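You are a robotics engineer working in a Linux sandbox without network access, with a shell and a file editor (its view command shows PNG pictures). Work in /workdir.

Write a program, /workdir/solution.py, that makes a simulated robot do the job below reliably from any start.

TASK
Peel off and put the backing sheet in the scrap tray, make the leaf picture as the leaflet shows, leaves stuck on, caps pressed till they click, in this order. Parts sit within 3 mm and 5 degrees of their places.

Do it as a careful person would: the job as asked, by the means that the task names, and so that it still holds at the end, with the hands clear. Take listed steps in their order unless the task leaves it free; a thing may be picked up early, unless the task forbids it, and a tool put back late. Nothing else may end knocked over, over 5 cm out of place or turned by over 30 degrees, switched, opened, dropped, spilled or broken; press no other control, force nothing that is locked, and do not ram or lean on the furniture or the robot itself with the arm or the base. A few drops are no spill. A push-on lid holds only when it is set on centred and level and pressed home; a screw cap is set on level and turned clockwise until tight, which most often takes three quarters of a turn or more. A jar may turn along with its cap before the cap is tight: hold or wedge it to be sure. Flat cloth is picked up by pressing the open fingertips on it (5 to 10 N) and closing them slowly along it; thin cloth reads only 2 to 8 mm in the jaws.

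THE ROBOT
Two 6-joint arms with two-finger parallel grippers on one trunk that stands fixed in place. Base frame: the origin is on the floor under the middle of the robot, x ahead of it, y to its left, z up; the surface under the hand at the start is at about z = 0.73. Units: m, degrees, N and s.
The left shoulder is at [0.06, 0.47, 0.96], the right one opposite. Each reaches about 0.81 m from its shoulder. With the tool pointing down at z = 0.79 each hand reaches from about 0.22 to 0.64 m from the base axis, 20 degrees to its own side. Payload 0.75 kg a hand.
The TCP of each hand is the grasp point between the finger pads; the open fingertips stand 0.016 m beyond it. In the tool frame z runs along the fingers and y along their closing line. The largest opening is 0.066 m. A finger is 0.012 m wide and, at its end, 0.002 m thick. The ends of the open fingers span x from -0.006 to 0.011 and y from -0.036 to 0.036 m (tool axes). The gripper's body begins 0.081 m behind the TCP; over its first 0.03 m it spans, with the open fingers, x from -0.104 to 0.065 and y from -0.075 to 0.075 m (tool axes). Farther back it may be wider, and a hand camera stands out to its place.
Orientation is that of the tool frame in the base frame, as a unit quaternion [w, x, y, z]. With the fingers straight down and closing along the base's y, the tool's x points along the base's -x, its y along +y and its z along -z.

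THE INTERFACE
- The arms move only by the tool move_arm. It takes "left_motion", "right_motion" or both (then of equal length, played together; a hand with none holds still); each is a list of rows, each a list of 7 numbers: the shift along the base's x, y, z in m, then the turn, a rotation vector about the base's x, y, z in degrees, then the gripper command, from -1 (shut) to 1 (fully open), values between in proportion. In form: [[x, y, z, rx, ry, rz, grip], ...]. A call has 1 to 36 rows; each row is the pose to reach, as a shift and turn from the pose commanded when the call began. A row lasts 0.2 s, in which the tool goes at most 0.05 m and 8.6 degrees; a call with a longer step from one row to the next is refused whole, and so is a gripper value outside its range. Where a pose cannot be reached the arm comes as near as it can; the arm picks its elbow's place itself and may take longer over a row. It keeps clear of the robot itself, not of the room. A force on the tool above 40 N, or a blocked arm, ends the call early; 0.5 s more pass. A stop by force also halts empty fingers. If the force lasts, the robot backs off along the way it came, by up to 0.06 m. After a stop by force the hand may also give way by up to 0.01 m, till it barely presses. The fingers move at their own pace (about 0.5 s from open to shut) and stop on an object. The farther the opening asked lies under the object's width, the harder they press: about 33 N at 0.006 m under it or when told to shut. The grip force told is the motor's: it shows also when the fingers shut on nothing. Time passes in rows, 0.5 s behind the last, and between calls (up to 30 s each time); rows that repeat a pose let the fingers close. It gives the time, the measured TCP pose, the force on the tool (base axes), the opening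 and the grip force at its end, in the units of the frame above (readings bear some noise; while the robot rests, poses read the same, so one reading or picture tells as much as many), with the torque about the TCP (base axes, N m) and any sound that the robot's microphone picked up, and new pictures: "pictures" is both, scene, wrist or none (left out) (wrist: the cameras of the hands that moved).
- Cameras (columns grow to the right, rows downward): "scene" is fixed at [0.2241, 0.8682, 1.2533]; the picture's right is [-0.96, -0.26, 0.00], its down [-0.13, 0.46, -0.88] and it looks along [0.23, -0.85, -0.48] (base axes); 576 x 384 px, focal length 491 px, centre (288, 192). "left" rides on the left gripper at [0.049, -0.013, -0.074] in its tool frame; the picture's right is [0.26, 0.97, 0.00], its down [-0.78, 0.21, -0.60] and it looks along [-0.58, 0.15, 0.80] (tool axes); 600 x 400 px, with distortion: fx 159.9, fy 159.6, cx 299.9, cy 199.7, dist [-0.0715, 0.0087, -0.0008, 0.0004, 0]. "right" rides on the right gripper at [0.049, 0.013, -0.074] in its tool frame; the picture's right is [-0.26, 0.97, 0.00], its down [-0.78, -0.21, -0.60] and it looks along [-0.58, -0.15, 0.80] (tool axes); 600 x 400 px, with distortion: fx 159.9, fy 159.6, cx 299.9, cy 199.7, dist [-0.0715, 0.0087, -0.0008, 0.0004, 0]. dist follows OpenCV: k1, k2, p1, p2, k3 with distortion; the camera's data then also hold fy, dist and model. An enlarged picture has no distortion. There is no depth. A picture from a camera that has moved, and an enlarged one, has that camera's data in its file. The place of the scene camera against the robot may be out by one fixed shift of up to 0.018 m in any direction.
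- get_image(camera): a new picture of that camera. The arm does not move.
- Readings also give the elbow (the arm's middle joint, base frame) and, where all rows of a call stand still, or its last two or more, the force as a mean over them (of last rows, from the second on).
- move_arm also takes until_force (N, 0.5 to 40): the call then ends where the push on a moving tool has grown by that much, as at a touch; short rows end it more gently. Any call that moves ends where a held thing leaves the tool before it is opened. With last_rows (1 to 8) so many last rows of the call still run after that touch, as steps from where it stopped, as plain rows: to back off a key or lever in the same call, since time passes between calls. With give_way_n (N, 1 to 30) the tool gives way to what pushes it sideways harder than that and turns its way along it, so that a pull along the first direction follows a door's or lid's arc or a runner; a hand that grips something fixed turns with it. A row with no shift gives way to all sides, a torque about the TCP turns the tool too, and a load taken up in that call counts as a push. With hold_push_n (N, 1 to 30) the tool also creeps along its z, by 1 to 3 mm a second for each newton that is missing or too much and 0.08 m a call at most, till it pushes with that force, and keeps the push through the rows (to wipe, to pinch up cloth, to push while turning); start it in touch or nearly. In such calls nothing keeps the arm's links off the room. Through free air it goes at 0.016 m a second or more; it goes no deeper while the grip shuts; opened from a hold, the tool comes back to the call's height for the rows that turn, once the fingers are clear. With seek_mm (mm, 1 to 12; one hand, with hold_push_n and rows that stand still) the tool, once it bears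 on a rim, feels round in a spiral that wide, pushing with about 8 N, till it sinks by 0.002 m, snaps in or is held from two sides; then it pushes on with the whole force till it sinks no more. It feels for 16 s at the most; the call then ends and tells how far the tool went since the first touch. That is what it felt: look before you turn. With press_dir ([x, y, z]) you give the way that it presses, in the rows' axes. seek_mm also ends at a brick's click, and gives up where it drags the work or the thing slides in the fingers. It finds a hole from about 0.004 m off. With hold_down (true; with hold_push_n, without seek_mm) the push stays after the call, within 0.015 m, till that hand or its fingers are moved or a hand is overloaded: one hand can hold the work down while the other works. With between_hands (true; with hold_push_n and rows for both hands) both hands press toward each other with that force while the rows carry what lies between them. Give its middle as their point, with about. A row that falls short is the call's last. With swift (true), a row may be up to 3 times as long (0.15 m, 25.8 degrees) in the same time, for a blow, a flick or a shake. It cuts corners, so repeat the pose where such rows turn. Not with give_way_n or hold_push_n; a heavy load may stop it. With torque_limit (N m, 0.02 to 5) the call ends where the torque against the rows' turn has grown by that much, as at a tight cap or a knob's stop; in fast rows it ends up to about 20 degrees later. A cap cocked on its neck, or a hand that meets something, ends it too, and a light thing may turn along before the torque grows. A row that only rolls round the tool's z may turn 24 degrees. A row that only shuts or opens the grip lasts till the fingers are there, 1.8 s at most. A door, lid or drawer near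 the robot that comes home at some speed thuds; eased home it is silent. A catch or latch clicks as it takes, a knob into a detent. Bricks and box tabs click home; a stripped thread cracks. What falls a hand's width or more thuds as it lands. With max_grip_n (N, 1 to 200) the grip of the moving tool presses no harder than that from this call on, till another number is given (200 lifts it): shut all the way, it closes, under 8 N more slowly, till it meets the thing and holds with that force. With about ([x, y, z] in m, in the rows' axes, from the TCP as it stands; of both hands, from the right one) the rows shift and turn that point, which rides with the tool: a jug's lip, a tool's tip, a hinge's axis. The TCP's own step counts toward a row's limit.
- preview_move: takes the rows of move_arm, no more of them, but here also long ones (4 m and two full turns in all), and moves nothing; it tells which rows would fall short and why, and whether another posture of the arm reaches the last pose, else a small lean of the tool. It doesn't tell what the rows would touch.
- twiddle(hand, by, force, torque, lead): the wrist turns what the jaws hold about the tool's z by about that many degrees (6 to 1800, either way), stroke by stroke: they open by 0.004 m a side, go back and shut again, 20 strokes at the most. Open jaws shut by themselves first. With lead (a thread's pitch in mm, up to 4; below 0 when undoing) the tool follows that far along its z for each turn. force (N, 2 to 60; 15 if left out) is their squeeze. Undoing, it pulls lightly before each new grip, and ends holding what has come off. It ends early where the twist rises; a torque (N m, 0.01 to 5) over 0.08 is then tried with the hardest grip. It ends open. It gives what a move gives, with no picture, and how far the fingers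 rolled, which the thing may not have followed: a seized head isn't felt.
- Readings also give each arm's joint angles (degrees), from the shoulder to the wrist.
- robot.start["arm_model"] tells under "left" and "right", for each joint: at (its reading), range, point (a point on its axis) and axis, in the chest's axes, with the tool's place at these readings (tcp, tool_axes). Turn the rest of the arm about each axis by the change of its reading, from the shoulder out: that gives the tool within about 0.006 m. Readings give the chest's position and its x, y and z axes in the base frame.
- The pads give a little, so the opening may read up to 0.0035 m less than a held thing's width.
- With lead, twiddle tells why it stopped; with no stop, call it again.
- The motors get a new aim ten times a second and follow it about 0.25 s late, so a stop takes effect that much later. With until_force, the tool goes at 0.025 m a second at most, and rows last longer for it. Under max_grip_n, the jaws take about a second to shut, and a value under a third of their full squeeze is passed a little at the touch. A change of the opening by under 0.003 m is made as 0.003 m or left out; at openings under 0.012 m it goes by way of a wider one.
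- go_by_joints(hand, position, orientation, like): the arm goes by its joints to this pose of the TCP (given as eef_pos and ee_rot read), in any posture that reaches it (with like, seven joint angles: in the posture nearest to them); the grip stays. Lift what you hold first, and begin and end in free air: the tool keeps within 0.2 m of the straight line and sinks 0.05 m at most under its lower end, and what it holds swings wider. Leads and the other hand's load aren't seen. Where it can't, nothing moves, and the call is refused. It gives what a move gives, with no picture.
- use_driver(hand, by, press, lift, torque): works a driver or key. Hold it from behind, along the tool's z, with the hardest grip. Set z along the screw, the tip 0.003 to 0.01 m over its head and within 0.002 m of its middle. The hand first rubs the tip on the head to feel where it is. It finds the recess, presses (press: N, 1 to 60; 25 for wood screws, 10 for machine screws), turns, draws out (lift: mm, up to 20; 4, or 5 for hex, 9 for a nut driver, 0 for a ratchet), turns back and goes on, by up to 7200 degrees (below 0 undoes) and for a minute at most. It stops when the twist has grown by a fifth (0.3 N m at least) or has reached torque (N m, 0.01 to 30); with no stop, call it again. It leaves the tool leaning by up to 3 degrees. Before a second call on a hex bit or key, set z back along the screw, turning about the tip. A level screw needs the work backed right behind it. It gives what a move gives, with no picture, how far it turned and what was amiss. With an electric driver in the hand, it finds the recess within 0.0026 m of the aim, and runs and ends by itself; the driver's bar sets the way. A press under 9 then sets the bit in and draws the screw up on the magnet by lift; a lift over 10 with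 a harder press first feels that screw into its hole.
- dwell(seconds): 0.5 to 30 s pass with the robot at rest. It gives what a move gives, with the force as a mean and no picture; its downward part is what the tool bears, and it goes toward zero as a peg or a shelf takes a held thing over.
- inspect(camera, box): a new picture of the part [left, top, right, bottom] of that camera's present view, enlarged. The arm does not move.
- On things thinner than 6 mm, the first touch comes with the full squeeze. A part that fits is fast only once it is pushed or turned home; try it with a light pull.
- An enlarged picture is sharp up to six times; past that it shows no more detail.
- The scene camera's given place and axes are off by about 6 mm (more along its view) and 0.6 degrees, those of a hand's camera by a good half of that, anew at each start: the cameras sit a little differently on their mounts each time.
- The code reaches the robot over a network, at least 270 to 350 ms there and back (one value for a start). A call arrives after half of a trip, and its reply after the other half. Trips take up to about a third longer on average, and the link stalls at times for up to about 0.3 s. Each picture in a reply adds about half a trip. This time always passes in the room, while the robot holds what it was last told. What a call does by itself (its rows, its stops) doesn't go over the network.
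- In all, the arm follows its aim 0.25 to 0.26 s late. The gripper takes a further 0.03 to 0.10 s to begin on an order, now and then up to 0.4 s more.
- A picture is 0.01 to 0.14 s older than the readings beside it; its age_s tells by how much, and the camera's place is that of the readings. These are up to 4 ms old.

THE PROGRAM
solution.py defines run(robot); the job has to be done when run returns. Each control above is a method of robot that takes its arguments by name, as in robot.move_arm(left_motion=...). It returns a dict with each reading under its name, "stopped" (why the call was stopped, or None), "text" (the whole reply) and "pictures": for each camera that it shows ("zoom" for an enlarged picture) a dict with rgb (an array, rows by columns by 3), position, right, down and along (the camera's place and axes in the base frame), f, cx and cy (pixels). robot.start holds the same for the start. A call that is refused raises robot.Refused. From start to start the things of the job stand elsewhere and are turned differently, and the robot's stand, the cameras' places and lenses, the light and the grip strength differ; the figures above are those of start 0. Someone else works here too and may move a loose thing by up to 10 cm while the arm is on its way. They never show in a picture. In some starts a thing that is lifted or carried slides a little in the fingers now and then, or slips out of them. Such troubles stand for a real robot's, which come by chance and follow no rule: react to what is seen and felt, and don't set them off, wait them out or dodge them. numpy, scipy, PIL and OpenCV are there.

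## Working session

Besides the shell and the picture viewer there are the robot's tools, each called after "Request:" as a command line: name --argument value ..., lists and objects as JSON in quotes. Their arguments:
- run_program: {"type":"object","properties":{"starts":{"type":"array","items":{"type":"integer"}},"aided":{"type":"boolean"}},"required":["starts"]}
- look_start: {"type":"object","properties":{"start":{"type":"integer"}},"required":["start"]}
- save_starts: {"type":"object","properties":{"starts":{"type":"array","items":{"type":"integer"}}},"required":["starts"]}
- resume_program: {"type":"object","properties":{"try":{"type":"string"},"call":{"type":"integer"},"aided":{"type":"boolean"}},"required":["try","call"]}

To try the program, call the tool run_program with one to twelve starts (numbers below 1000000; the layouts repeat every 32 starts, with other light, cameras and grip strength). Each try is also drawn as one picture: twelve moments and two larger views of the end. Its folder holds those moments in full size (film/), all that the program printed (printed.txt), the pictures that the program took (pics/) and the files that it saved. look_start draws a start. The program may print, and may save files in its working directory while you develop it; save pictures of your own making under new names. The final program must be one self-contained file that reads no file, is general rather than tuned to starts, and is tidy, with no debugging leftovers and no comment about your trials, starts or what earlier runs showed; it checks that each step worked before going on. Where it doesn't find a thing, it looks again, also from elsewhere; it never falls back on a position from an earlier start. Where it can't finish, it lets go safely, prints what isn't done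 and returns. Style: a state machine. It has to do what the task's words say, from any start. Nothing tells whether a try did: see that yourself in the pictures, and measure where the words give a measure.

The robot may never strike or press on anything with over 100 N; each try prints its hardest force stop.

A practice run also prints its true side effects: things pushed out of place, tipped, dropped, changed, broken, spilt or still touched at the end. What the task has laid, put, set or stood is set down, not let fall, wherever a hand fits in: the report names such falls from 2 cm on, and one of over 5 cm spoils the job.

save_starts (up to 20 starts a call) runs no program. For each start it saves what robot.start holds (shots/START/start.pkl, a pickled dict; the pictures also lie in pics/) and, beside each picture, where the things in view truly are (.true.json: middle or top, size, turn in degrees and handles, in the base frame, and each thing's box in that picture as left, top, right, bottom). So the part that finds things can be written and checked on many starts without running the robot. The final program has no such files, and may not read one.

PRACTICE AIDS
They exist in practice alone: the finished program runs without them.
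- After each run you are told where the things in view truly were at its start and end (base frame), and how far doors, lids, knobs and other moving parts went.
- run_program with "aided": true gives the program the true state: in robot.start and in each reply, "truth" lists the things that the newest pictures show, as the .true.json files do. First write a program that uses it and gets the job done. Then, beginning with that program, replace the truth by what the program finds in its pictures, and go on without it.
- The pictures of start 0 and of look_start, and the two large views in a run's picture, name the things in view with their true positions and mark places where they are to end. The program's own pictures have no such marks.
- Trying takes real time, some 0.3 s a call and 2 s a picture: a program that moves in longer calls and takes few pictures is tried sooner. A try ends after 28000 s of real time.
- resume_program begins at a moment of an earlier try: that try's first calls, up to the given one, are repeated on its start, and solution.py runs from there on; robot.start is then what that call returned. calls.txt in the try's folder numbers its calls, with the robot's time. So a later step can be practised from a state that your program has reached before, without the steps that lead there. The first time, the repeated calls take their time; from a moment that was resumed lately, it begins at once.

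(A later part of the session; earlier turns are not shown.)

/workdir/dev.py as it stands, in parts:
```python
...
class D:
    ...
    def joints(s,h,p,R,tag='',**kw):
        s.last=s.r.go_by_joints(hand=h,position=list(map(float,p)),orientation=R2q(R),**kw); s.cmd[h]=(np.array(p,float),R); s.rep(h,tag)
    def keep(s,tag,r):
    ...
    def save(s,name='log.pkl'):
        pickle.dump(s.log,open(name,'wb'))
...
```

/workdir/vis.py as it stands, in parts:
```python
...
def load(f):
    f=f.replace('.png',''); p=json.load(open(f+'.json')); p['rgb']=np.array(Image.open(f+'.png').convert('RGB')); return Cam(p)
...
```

View /tmp/m.png

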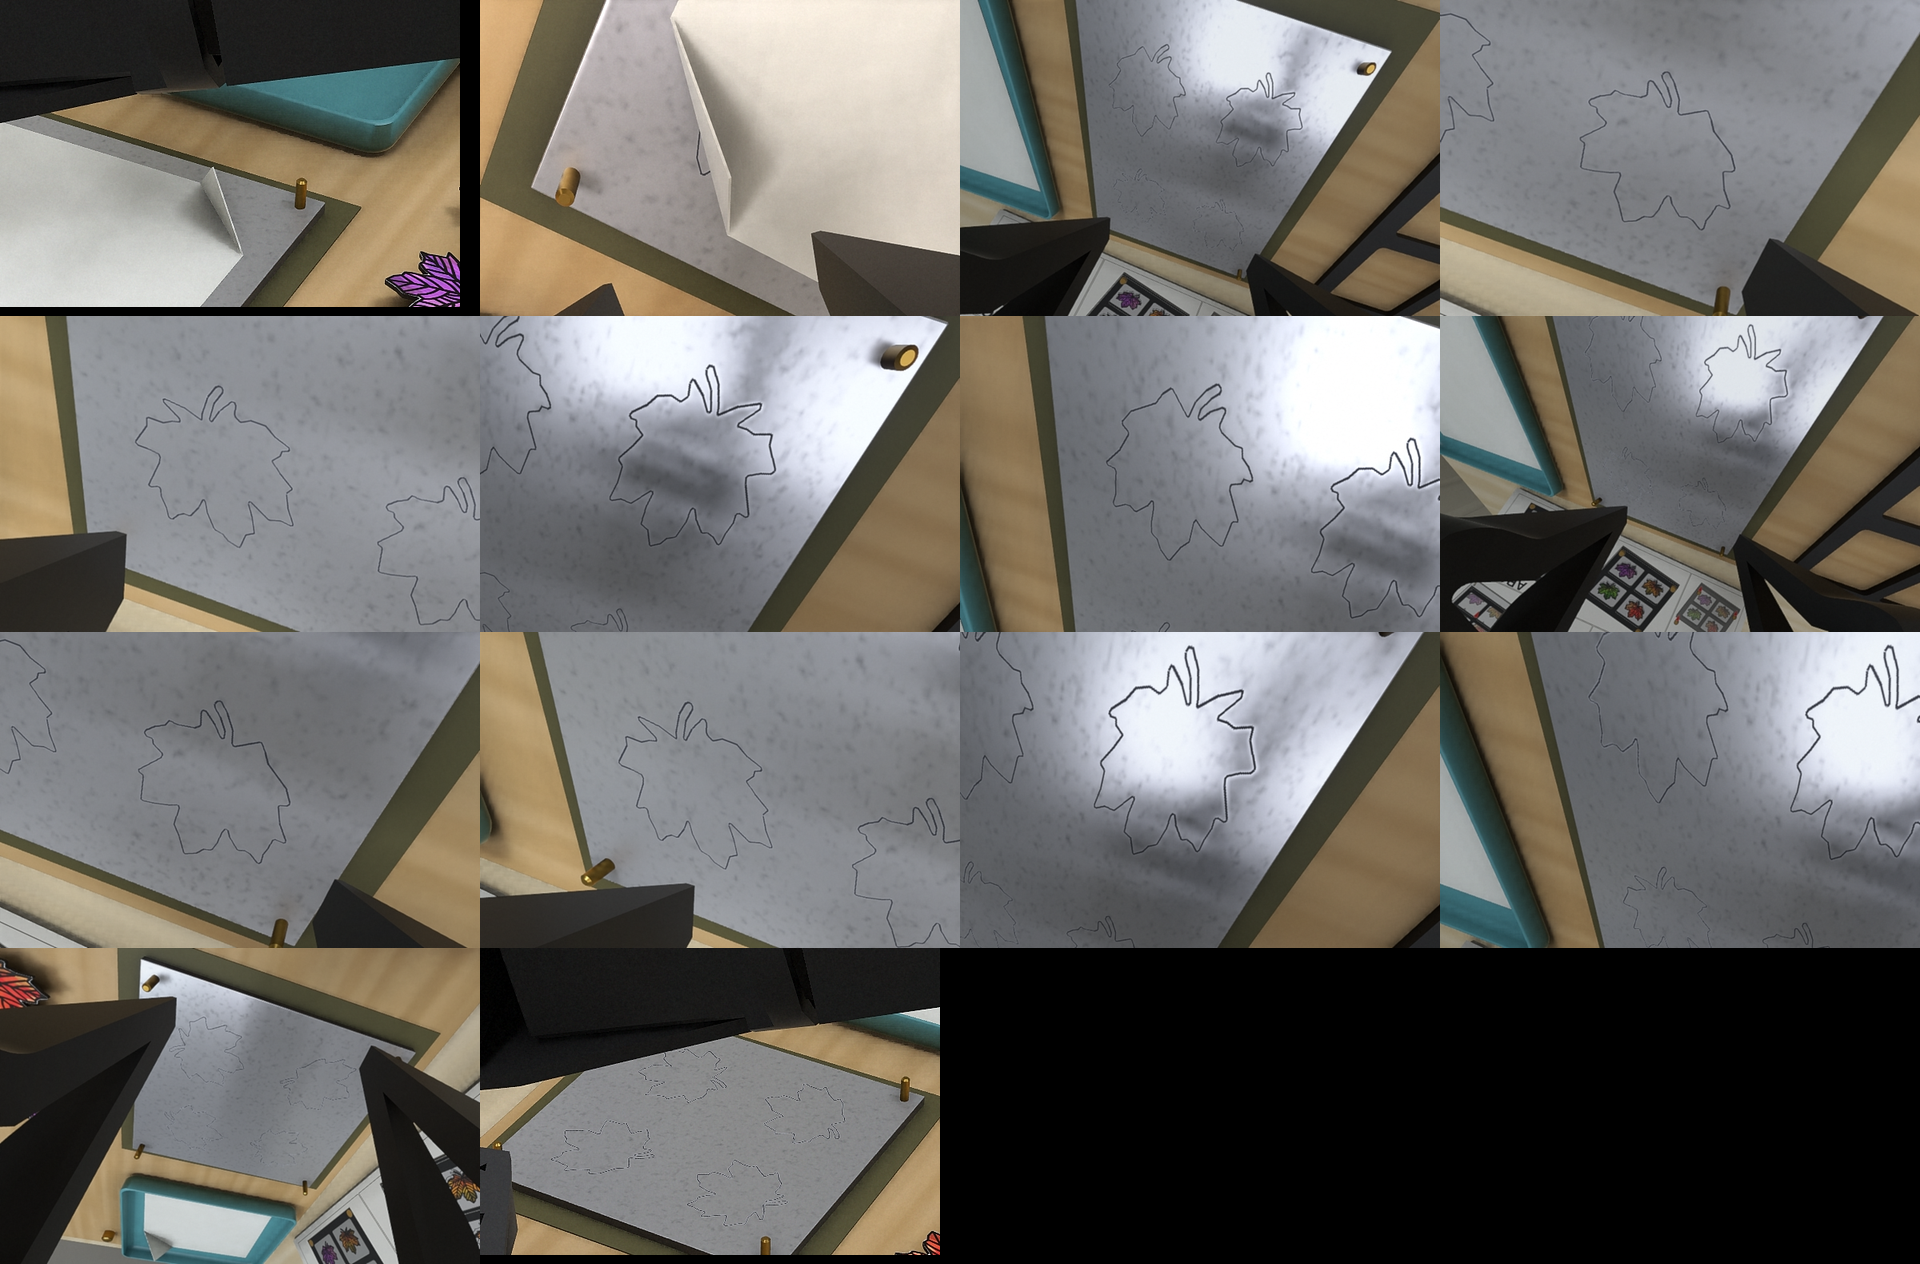

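```bash
mkdir -p /workdir/src; cd /workdir; cat > src/a_geom.py <<'E'
import cv2
import numpy as np
from scipy.ndimage import gaussian_filter1d
from scipy.spatial.transform import Rotation

MM = 0.001
DEG = np.pi / 180
UP = np.array([0.0, 0.0, 1.0])


# ---------------------------------------------------------------- geometry

def turn(vector):
    """Rotation matrix of a rotation vector (radians)."""
    return cv2.Rodrigues(np.asarray(vector, float))[0]


def turn_of(matrix):
    return Rotation.from_matrix(matrix).as_rotvec()


def unit(v):
    v = np.asarray(v, float)
    return v / np.maximum(np.linalg.norm(v, axis=-1, keepdims=True), 1e-12)


def norm(v):
    return float(np.linalg.norm(v))


def wrap(angle, period=2 * np.pi):
    return (angle + period / 2) % period - period / 2


def bearing(v):
    return float(np.arctan2(v[1], v[0]))


def along(angle):
    return np.array([np.cos(angle), np.sin(angle), 0.0])


class Pose:
    """A place and an orientation; a @ b composes, pose(points) transforms."""

    def __init__(self, p=(0, 0, 0), R=None):
        self.p = np.array(p, float)
        self.R = np.eye(3) if R is None else np.array(R, float)

    @staticmethod
    def flat(x, y, z, yaw=0.0):
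        return Pose((x, y, z), turn(UP * yaw))

    def __matmul__(self, other):
        return Pose(self.p + self.R @ other.p, self.R @ other.R)

    def __call__(self, points):
        return np.asarray(points, float) @ self.R.T + self.p

    def __sub__(self, other):
        """The shift and turn, in outer axes, that bring other here."""
        return np.r_[self.p - other.p, turn_of(self.R @ other.R.T)]

    def inverse(self):
        return Pose(-self.R.T @ self.p, self.R.T)

    def moved(self, twist):
        return Pose(self.p + twist[:3], turn(twist[3:]) @ self.R)

    def shifted(self, shift):
        return Pose(self.p + shift, self.R)

    def raised(self, height):
        return self.shifted(UP * height)

    @property
    def yaw(self):
        return bearing(self.R[:, 0])

    @property
    def lean(self):
        """Angle between the z axis and the vertical."""
        return float(np.arccos(np.clip(self.R[2, 2], -1, 1)))


# ---------------------------------------------------------------- the arm

SHOULDER = {"left": np.array([0.06, 0.47, 0.96]), "right": np.array([0.06, -0.47, 0.96])}
UPPER_ARM = np.array([0.06, 0.0, 0.3])
FOREARM = 0.3
HAND_LENGTH = 0.1998
POINTING_DOWN = np.diag([-1.0, 1.0, -1.0])


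def tool_axes(heading, tilt=0.0):
    """Fingers down, closing line level, then leaning by tilt toward heading."""
    return turn(UP * heading) @ turn([0, -tilt, 0]) @ POINTING_DOWN


def wrist_of(pose):
    return pose.p - HAND_LENGTH * pose.R[:, 2]


def joints_of(side, pose):
    """Waist, shoulder, elbow and the three wrist angles that give a tool pose."""
    w = wrist_of(pose) - SHOULDER[side]
    upper = norm(UPPER_ARM)
    span = np.clip(norm(w), 0.05, upper + FOREARM - 1e-7)
    line = np.arctan2(np.hypot(w[0], w[1]), w[2])
    at_shoulder = np.arccos((upper ** 2 + span ** 2 - FOREARM ** 2) / (2 * upper * span))
    at_wrist = np.arccos((FOREARM ** 2 + span ** 2 - upper ** 2) / (2 * FOREARM * span))
    shoulder = line - at_shoulder - np.arctan2(UPPER_ARM[0], UPPER_ARM[2])
    forearm = line + at_wrist
    m = (turn(UP * bearing(w)) @ turn([0, forearm, 0])).T @ pose.R
    return np.array([bearing(w), shoulder, forearm - shoulder, np.arctan2(m[1, 2], m[0, 2]),
                     np.arccos(np.clip(m[2, 2], -1, 1)), np.arctan2(m[2, 1], -m[2, 0])])


def chain_of(side, q):
    """Tool pose at the joint angles q, and the twist of the tool per radian of each joint."""
    axes = ([0, 0, 1], [0, 1, 0], [0, 1, 0], [0, 0, 1], [0, 1, 0], [0, 0, 1])
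    links = ([0, 0, 0], UPPER_ARM, [0, 0, FOREARM], [0, 0, 0], [0, 0, 0], [0, 0, HAND_LENGTH])
    pose, hinges = Pose(SHOULDER[side]), []
    for angle, axis, link in zip(q, axes, links):
        hinges.append((pose.p, pose.R @ axis))
        pose = pose @ Pose(R=turn(np.multiply(axis, angle))) @ Pose(link)
    return pose, np.array([np.r_[np.cross(a, pose.p - p), a] for p, a in hinges]).T


E
cat > src/b_vision.py <<'E'
# ---------------------------------------------------------------- pictures

class View:
    """One picture with its lens; pose is the camera's (x right, y down, z along)."""

    def __init__(self, picture, pose=None):
        self.rgb = picture["rgb"]
        self.colour = self.rgb.astype(np.float32)
        self.focal = np.array([picture["f"], picture.get("fy", picture["f"])], float)
        self.centre = np.array([picture["cx"], picture["cy"]], float) - 0.5
        self.dist = np.array(picture.get("dist", np.zeros(5)), float)
        self.size = np.array(self.rgb.shape[1::-1])
        u, _, v = np.linalg.svd(np.array([picture["right"], picture["down"], picture["along"]]).T)
        self.told = Pose(picture["position"], u @ v)
        self.pose = pose or self.told
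        self.hidden = np.zeros(self.rgb.shape[:2], np.uint8)

    def _bend(self, x, y):
        k1, k2, p1, p2, k3 = self.dist
        r2 = x * x + y * y
        return (1 + r2 * (k1 + r2 * (k2 + r2 * k3)), 2 * p1 * x * y + p2 * (r2 + 2 * x * x),
                p1 * (r2 + 2 * y * y) + 2 * p2 * x * y)

    def pixels_of(self, local):
        """Pixels of points given in the camera's own frame."""
        z = np.maximum(local[..., 2], np.maximum(np.hypot(local[..., 0], local[..., 1]) / 3.2, 1e-6))
        x, y = local[..., 0] / z, local[..., 1] / z
        k, dx, dy = self._bend(x, y)
        return np.stack([x * k + dx, y * k + dy], -1) * self.focal + self.centre

    def project(self, points):
        return self.pixels_of(self.pose.inverse()(points))

    def rays(self, pixels):
        seen = (np.asarray(pixels, float) - self.centre) / self.focal
        x, y = seen[..., 0], seen[..., 1]
        for _ in range(25):
            k, dx, dy = self._bend(x, y)
            x, y = (seen[..., 0] - dx) / k, (seen[..., 1] - dy) / k
        return np.stack([x, y, np.ones_like(x)], -1) @ self.pose.R.T

    def on_level(self, pixels, z):
        rays = self.rays(pixels)
        return self.pose.p + rays * ((z - self.pose.p[2]) / np.minimum(rays[..., 2:], -1e-3))

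    def shows(self, pixels, margin=3):
        ok = np.all((pixels >= margin) & (pixels <= self.size - 1 - margin), axis=-1)
        at = np.clip(pixels, 0, self.size - 1).astype(int)
        return ok & (self.hidden[at[..., 1], at[..., 0]] == 0)

    def sample(self, pixels):
        at = pixels.astype(np.float32)
        return cv2.remap(self.colour, at[..., 0], at[..., 1], cv2.INTER_LINEAR, borderMode=cv2.BORDER_REPLICATE)

    def hide(self, corners, margin=0.002):
        """Masks the convex body with these corners."""
        local = self.pose.inverse()(corners)
        steps = np.linspace(0, 1, 7)[:, None, None, None]
        pixels = self.pixels_of(local[:, None] * steps + local[None] * (1 - steps)).reshape(-1, 2)
        hull = cv2.convexHull(np.clip(pixels, -3000, 3000).astype(np.int32))
        cv2.fillConvexPoly(self.hidden, hull, 1)
        width = 2 * margin * self.focal[0] / max(np.linalg.norm(local, axis=1).mean(), 0.08)
        cv2.polylines(self.hidden, [hull], True, 1, max(1, int(width)))


class Edges:
    """Points on a body's visible edges, with their direction and outward side.

    The colour, weighted by contrast, grows outward across the edge."""

    def __init__(self, points, tangents, outward, contrast):
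        self.points = np.asarray(points, float).reshape(-1, 3)
        self.tangents, self.outward, self.contrast = (
            np.broadcast_to(np.asarray(a, float), self.points.shape) for a in (tangents, outward, contrast))

    def parts(self):
        return self.points, self.tangents, self.outward, self.contrast

    def __add__(self, other):
        return Edges(*(np.vstack(pair) for pair in zip(self.parts(), other.parts())))

    def __getitem__(self, keep):
        return Edges(*(a[keep] for a in self.parts()))

    def placed(self, pose):
        return Edges(pose(self.points), self.tangents @ pose.R.T, self.outward @ pose.R.T, self.contrast)


class Body:
    """Something with a pose to be fitted; spread holds the twists (columns) of one standard deviation.

    shape(eye) gives its edges, in its own frame, as they are seen from eye."""

    def __init__(self, pose, spread=None, shape=None):
        self.pose = pose
        self.spread = np.zeros((6, 0)) if spread is None else spread
        self.shape = shape
        self.support = 0.0
        self.in_sight = 0

    @property
    def match(self):
        """The share of the edges in sight that were found."""
        return self.support / max(self.in_sight, 1)

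    @property
    def doubt(self):
        """Standard deviation of each of the six coordinates."""
        return np.linalg.norm(self.spread, axis=1)


def spread_of(shift=0.0, angle=0.0):
    """Spread with independent shifts along and turns about the outer axes."""
    sigma = np.r_[np.broadcast_to(shift, 3), np.broadcast_to(angle, 3)]
    return np.diag(sigma)[:, sigma > 0]


def lying(shift, yaw):
    return spread_of((shift, shift, 0), (0, 0, yaw))


def edge_candidates(view, pixels, normals, contrast, reach):
    """The four best steps in colour along each normal: their offsets (pixels) and strengths (0 to 1)."""
    offsets = np.arange(-reach - 3, reach + 3.01, 0.5)
    line = pixels[:, None] + offsets[:, None] * normals[:, None]
    aside = 1.2 * np.c_[-normals[:, 1], normals[:, 0]][:, None]
    colours = (view.sample(line - aside) + view.sample(line) + view.sample(line + aside)) / 3
    slope = gaussian_filter1d(colours, 1.8, axis=1, order=1)
    step = 6 * (slope * contrast[:, None]).sum(-1)
    strength = (6 * slope / (gaussian_filter1d(colours, 3.0, axis=1) + 12) * contrast[:, None]).sum(-1)
    before, here, after = step[:, 5:-7], step[:, 6:-6], step[:, 7:-5]
    peak = (here >= before) & (here > after) & (here > 4) & view.shows(line[:, 6:-6], 1)
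    where = offsets[6:-6] + 0.25 * (before - after) / np.minimum(before - 2 * here + after, -1e-6)
    strength = np.where(peak & (strength[:, 6:-6] > 0.08), strength[:, 6:-6], 0)
    best = np.argsort(-strength, axis=1)[:, :4]
    strength = np.take_along_axis(strength, best, 1)
    strength = np.minimum(strength / np.maximum(0.3, 0.6 * strength[:, :1]), 1)
    return np.take_along_axis(where, best, 1), strength


def fit_edges(views, bodies, carrier=None, tries=24):
    """Moves the bodies, and the carrier of the cameras, till their edges lie on those in the views.

    Their poses and spreads are the prior and become the result. Returns the coordinates of the
    carrier's correction along its prior spread, and their covariance."""
    carrier = carrier or Body(Pose())
    everyone = [carrier] + list(bodies)
    priors = [b.pose for b in everyone]
    mounts = [carrier.pose.inverse() @ v.pose for v in views]
    ends = np.cumsum([0] + [b.spread.shape[1] for b in everyone])
    slots = [slice(a, b) for a, b in zip(ends, ends[1:])]
    z, covariance = np.zeros(ends[-1]), np.eye(ends[-1])
    rng = np.random.default_rng(0)

    def place():
        for body, prior, slot in zip(everyone, priors, slots):
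            body.pose = prior.moved(body.spread @ z[slot])
        for view, mount in zip(views, mounts):
            view.pose = carrier.pose @ mount

    def measure(view, index, narrowing):
        body = everyone[index]
        edges = body.shape(body.pose.inverse()(view.pose.p)).placed(body.pose)
        local = view.pose.inverse()(edges.points)
        edges = edges[(local[:, 2] > 0.01) & view.shows(view.pixels_of(local))]
        if len(edges.points) == 0:
            return None
        pixels = view.project(edges.points)
        per_metre = np.stack([view.project(edges.points + 1e-5 * e) - pixels for e in np.eye(3)], -1) / 1e-5
        tangents = unit(np.einsum("nij,nj->ni", per_metre, edges.tangents))
        normals = np.c_[tangents[:, 1], -tangents[:, 0]]
        normals *= np.sign(np.einsum("ni,nij,nj->n", normals, per_metre, edges.outward) + 1e-12)[:, None]
        pull = np.einsum("ni,nij->nj", normals, per_metre)
        rows = np.zeros((len(pixels), len(z)))
        for who, sign in ((0, -1), (index, 1)):
            arm = edges.points - everyone[who].pose.p
            rows[:, slots[who]] = sign * np.c_[pull, np.cross(arm, pull)] @ everyone[who].spread
        reach = np.clip(2.5 * narrowing * np.linalg.norm(rows, axis=1), 3, 70)
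        where, strength = edge_candidates(view, pixels, normals, edges.contrast, int(reach.max()))
        strength = strength * (np.abs(where) <= reach[:, None])
        grain = np.full(len(pixels), np.clip(view.focal[0] / 700, 0.7, 1.3))
        return rows, where, strength, reach, grain, np.full(len(pixels), index)

    for narrowing in (1.0, 0.25, 0.0):
        found = [measure(v, i, narrowing) for v in views for i in range(1, len(everyone))]
        found = [f for f in found if f]
        if not found:
            break
        rows, where, strength, reach, grain, owner = (np.concatenate(a) for a in zip(*found))
        each = np.arange(len(rows))

        def descend(step):
            for share in (1 / 3, 1 / 4, 1 / 6, 1 / 9, 1 / 14, 1 / 24, 0, 0):
                scale = np.maximum(reach * share, grain)
                fits = strength / (1 + ((where - (rows @ step)[:, None]) / scale[:, None]) ** 2) ** 2
                pick = fits.argmax(1)
                weighted = rows.T * (fits[each, pick] / scale ** 2 / 2)
                information = weighted @ rows + np.eye(len(z))
                step = np.linalg.solve(information, weighted @ where[each, pick] - z)
            return fits[each, pick].sum() - 0.5 * (z + step) @ (z + step), step, information, fits[each, pick]

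        starts = [np.zeros(len(z))] + [0.9 * rng.normal(size=len(z)) for _ in range(tries * (narrowing == 1))]
        _, step, information, fits = max((descend(s) for s in starts), key=lambda result: result[0])
        z, covariance = z + step, np.linalg.inv(information)
        place()
        for index, body in enumerate(everyone):
            body.support, body.in_sight = float(fits[owner == index].sum()), int((owner == index).sum())
    for body, slot in zip(everyone, slots):
        body.spread = body.spread @ np.linalg.cholesky(covariance[slot, slot])
    return z[slots[0]], covariance[slots[0], slots[0]]


E
cat > src/c_parts.py <<'E'
# ---------------------------------------------------------------- the parts

DARK_INSIDE = np.array([0.4, 0.4, 0.2])
FOIL_INSIDE = np.array([0.4, 0.0, -1.0])
MAT_INSIDE = np.array([0.9, 0.1, 0.0])

TABLE_Z = 0.730
BOARD_Z = 0.739
MAT_HALF = 0.104
PANEL_Z = 0.746
PANEL_HALF = 0.092
PANEL_THICK = 0.006
PIN_AT = 0.083
PIN_RADIUS = 0.0023
PIN_HEIGHT = 0.015
FRAME_THICK = 0.008
BAR_HALF = 0.006
WINDOW_HALF = 0.035
WINDOW_AT = BAR_HALF + WINDOW_HALF
CORNERS = np.array([(1, 1), (1, -1), (-1, 1), (-1, -1)], float)

FINGER_TIP = np.array([0.0034, 0.0, 0.016])
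TIP_HALF = 0.0048


def square_edges(half, z, contrast, step=0.004, corner=0.003, centre=(0, 0)):
    run = np.linspace(corner - half, half - corner, int(2 * (half - corner) / step) + 1)[:, None]
    sides = [Edges(np.r_[centre, z] + half * along(a) + run * along(a + np.pi / 2), along(a + np.pi / 2), along(a),
                   contrast) for a in np.arange(4) * np.pi / 2]
    return sum(sides[1:], sides[0])


def crossing(points, eye, z):
    """Where the lines of sight through the points cross the level z."""
    drop = points[:, 2:] - eye[2]
    return (eye + (points - eye) * (z - eye[2]) / np.where(np.abs(drop) < 1e-6, -1e-6, drop))[:, :2]


def silhouette(edges, eye, thick, solid):
    """The outline of a plate against its ground, from the edges of its top face (at z = 0)."""
    facing = ((eye - edges.points) * edges.outward).sum(1) > 0
    points = edges.points - UP * thick * facing[:, None]
    clear = np.ones(len(points), bool)
    for depth in (0, thick / 2, thick):
        clear &= ~solid(crossing(points + 0.0007 * edges.outward, eye, -depth))
    return Edges(points, edges.tangents, edges.outward, edges.contrast)[clear]


def rod_edges(foot, radius, heights, eye, contrast):
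    """The two sides of an upright rod."""
    toward = (eye - foot) * [1, 1, 0]
    half_turn = np.arccos(min(radius / max(norm(toward), 1e-6), 1))
    sides = [Edges(foot + radius * along(a) + np.outer(heights, UP), UP, along(a), contrast)
             for a in bearing(toward) + np.array([half_turn, -half_turn])]
    return sides[0] + sides[1]


def mat_shape(eye):
    """The mat under the panel; its origin lies on the panel's top when the panel is in its place."""
    edges = square_edges(MAT_HALF, -PANEL_THICK - 0.0004, MAT_INSIDE)
    return edges[np.abs(crossing(edges.points, eye, 0)).max(1) > PANEL_HALF + 0.004]


def panel_shape(eye):
    return square_edges(PANEL_HALF, 0, FOIL_INSIDE, 0.003)


def frame_solid(xy):
    return (np.abs(xy).max(1) < PANEL_HALF) & (np.abs(np.abs(xy) - WINDOW_AT).max(1) > WINDOW_HALF)


def frame_outline():
    edges = square_edges(PANEL_HALF, 0, DARK_INSIDE)
    for corner in CORNERS:
        window = square_edges(WINDOW_HALF, 0, DARK_INSIDE, corner=0.006, centre=corner * WINDOW_AT)
        edges += Edges(window.points, window.tangents, -window.outward, DARK_INSIDE)
    return edges


FRAME_OUTLINE = frame_outline()


def frame_shape(eye):
    """The frame; its origin is the middle of its top."""
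    return silhouette(FRAME_OUTLINE, eye, FRAME_THICK, frame_solid)


def finger_shape(gap):
    """The edges of both fingertips that stand against the background, in the tool frame."""
    front, back = FINGER_TIP + [TIP_HALF, gap / 2, 0], FINGER_TIP + [-TIP_HALF, gap / 2, 0]
    lines = ((front, back - front, (0, -1, 1), np.linspace(0.2, 0.8, 6)),
             (back, 0.03 * np.array([-0.345, 0.093, -1]), (-0.5, -1, 0), np.linspace(0.1, 1, 12)),
             (front + [0, 0.0022, 0], 0.03 * np.array([0.207, 0.424, -1]), (1, 0.5, 0.5), np.linspace(0.08, 0.8, 12)))
    edges = [Edges((start + np.outer(shares, run)) * mirror, unit(run) * mirror, unit(outward) * mirror, DARK_INSIDE)
             for start, run, outward, shares in lines for mirror in ([1, 1, 1], [1, -1, 1])]
    return lambda eye: sum(edges[1:], edges[0])


def finger_solids(gap):
    """Convex pieces that cover both fingers, in the tool frame."""
    blade = [(0.0082, 0, 0.016), (0.0082, 0.0022, 0.016), (-0.0014, 0, 0.016), (-0.0014, 0.0022, 0.016),
             (0.0215, 0.003, -0.046), (0.0215, 0.029, -0.046), (-0.023, 0.006, -0.046), (-0.023, 0.029, -0.046)]
    root = [(x, y, z) for x, z in ((0.018, -0.033), (0.0275, -0.038), (0.031, -0.048), (0.022, -0.072),
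                                   (-0.028, -0.072), (-0.022, -0.043)) for y in (0.003, 0.03)]
    return [(np.array(piece) + [0, gap / 2, 0]) * [1, side, 1] for piece in (blade, root) for side in (1, -1)]


def nominal_mount(side):
    s = 1 if side == "left" else -1
    u, _, v = np.linalg.svd(np.array([[0.2564 * s, 0.9666, 0], [-0.7758, 0.2056 * s, -0.5966],
                                      [-0.5765, 0.1533 * s, 0.8025]]).T)
    return Pose((0.0486, -0.0129 * s, -0.074), u @ v)


E
cat > lab.py <<'E'
import glob,pickle,json,time
for _f in sorted(glob.glob('/workdir/src/[a-y]_*.py')): exec(compile(open(_f).read(),_f,'exec'))
from PIL import Image
np.set_printoptions(precision=2,suppress=True,linewidth=200)
def readpose(r,h):
    q=r[h+'_ee_rot']; return Pose(r[h+'_eef_pos'],Rotation.from_quat([*q[1:],q[0]]).as_matrix())
def show(view,bodies=(),hid=True,k=1):
    im=view.rgb.copy()
    if hid:
        cs,_=cv2.findContours(view.hidden,cv2.RETR_LIST,cv2.CHAIN_APPROX_SIMPLE); cv2.drawContours(im,cs,-1,(0,120,255))
    if k!=1: im=cv2.resize(im,None,fx=k,fy=k,interpolation=cv2.INTER_CUBIC)
    for b,col in zip(bodies,[(255,0,255),(0,255,0),(255,255,0),(0,255,255),(255,0,0)]*3):
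        e=b.shape(b.pose.inverse()(view.pose.p)).placed(b.pose); uv=view.project(e.points)
        for u in (uv[view.shows(uv)]+0.5)*k-0.5: cv2.circle(im,(int(u[0]*8+.5),int(u[1]*8+.5)),7,col,-1,cv2.LINE_AA,3)
    return im
def sheet(ims,cols=3,out='/tmp/m.png',scale=1):
    ims=[cv2.resize(i,None,fx=scale,fy=scale,interpolation=cv2.INTER_AREA) if scale!=1 else i for i in ims]
    h=max(i.shape[0] for i in ims); w=max(i.shape[1] for i in ims); M=np.zeros((h*-(-len(ims)//cols),w*cols,3),np.uint8)
    for k,i in enumerate(ims): M[k//cols*h:,k%cols*w:][:i.shape[0],:i.shape[1]]=i
    Image.fromarray(M).save(out)
def tw(x): return np.r_[x[:3]*1e3,x[3:]/DEG]
E
cat > t1.py <<'E'
from lab import *
ims=[];OUT=[]
for s in (1,6,7):
  log=pickle.load(open(f'runs/006_start{s}/log.pkl','rb')); mount={}
  F=[(r,last) for tag,r,last in log if tag=='fing']
  for h,fs in (('left',F[:3]),('right',F[4:7])):
    c=Body(nominal_mount(h),spread_of(.003,.004))
    for r,last in fs:
        v=View(r['pictures']['zoom'],c.pose); b=Body(Pose(),None,finger_shape(last[h+'_finger_gap'])); fit_edges([v],[b],c)
    mount[h]=c.pose; print(s,h,tw(c.pose-nominal_mount(h)),b.match)
  for tag,r,last in log:
    h=tag[:-1]
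    if h not in mount: continue
    v=View(r['pictures'][h]); read=v.told@nominal_mount(h).inverse(); v.pose=read@mount[h]
    for f in finger_solids(0.066): v.hide(read(f))
    hand=Body(read,spread_of(.006,3*DEG)); P=Pose.flat(.51,.022,.746)
    B=[Body(P,None,mat_shape),Body(P,None,panel_shape),Body(Pose.flat(.51,.272,.747,2*DEG),None,frame_shape)]
    t=time.time(); fit_edges([v],B,hand)
    if s==1: print(s,tag,tw(hand.pose-read),tw(hand.doubt),[(round(b.match,2),b.in_sight) for b in B],round(time.time()-t,2))
    OUT.append((s,h,read.p,read.R,hand.pose-read,hand.spread,np.array(r[h+'_contact_force'])))
    if s==1: ims.append(show(v,B))
pickle.dump(OUT,open('/tmp/cal.pkl','wb'))
sheet([ims[i] for i in (0,1,4,5,8,11)])
E
python3 t1.py
```

```text
1 left [-1.99  1.24  1.72 -0.02 -0.03  0.14] 0.5848817588183328
1 right [-0.58 -3.56  2.69  0.09 -0.08  0.08] 0.7891275209496086
1 left0 [ 0.28  4.72  0.46  0.23  1.46 -1.17] [0.26 0.17 0.27 0.05 0.12 0.04] [(0.31, 151), (0.88, 180), (0.79, 315)] 0.05
1 left1 [ 1.92  5.24 -1.87  0.78  1.26 -1.19] [0.31 0.23 0.17 0.07 0.13 0.06] [(0.41, 153), (0.87, 191), (0.76, 92)] 0.04
1 left2 [ 2.96  4.99 -1.98  0.8   1.02 -1.33] [0.37 0.18 0.13 0.05 0.14 0.06] [(0.47, 118), (0.88, 156), (0.75, 177)] 0.05
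1 left3 [ 2.98  5.93 -2.59 -0.21  1.27 -1.18] [1.21 0.29 0.48 0.15 0.42 0.11] [(0.5, 113), (0.76, 190), (0.0, 0)] 0.03
1 left4 [ 2.87  4.46 -1.76  0.91  1.18 -1.77] [0.47 0.18 0.11 0.07 0.19 0.07] [(0.4, 84), (0.85, 147), (0.71, 46)] 0.04
1 left5 [ 3.99  7.95 -1.7   1.    0.83 -0.54] [0.94 0.24 0.27 0.16 0.32 0.19] [(0.02, 20), (0.9, 123), (0.93, 1)] 0.02
1 left6 [ 2.01  3.72 -0.94 -0.41  1.07 -1.43] [0.14 0.1  0.17 0.05 0.1  0.05] [(0.04, 61), (0.94, 170), (0.73, 184)] 0.04
1 left7 [ 1.75  3.74 -3.33  0.41  1.48 -1.37] [0.35 0.19 0.22 0.05 0.13 0.04] [(0.42, 174), (0.92, 210), (0.8, 256)] 0.05
1 right0 [-3.54  4.52 -5.12 -2.45 -4.34  0.91] [0.79 0.45 1.16 0.16 0.39 0.12] [(0.57, 139), (0.71, 176), (0.8, 24)] 0.03
1 right1 [-4.82  6.45 -1.8  -2.32 -2.85  1.25] [0.53 0.29 0.6  0.19 0.22 0.08] [(0.26, 132), (0.91, 199), (0.54, 13)] 0.03
1 right2 [-2.37  8.65 -1.76 -2.16 -2.8   1.79] [0.73 0.16 0.33 0.06 0.15 0.09] [(0.46, 130), (0.89, 162), (0.79, 246)] 0.04
1 right3 [-3.54  8.16 -1.88 -2.04 -2.88  1.03] [0.54 0.14 0.38 0.06 0.19 0.05] [(0.32, 130), (0.88, 196), (0.8, 346)] 0.04
1 right4 [-4.42 10.53 -0.93 -2.38 -2.22  1.73] [0.63 0.18 0.3  0.15 0.23 0.08] [(0.35, 99), (0.84, 157), (0.67, 25)] 0.04
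1 right5 [-9.54 12.72 -0.22 -1.95 -2.27  2.23] [0.98 0.12 0.41 0.15 0.22 0.15] [(0.02, 26), (0.87, 130), (0.76, 62)] 0.03
1 right6 [-2.16  8.09 -5.96 -2.71 -5.5   0.68] [0.44 0.32 0.7  0.18 0.29 0.14] [(0.58, 75), (0.7, 155), (0.42, 4)] 0.02
1 right7 [-1.35  5.86 -5.06 -2.49 -3.66  0.71] [0.78 0.47 0.96 0.24 0.28 0.1 ] [(0.46, 155), (0.83, 197), (0.0, 0)] 0.03
6 left [ 0.97 -0.34  4.18 -0.05  0.24  0.14] 0.7197052782880674
6 right [ 1.04 -0.77 -3.24  0.04 -0.02  0.08] 0.8464115853766911
7 left [ 0.65  2.41  5.28 -0.05  0.13 -0.17] 0.6997042970329912
7 right [ 2.22 -0.59 -4.72 -0.   -0.08  0.21] 0.8511016402267089
```

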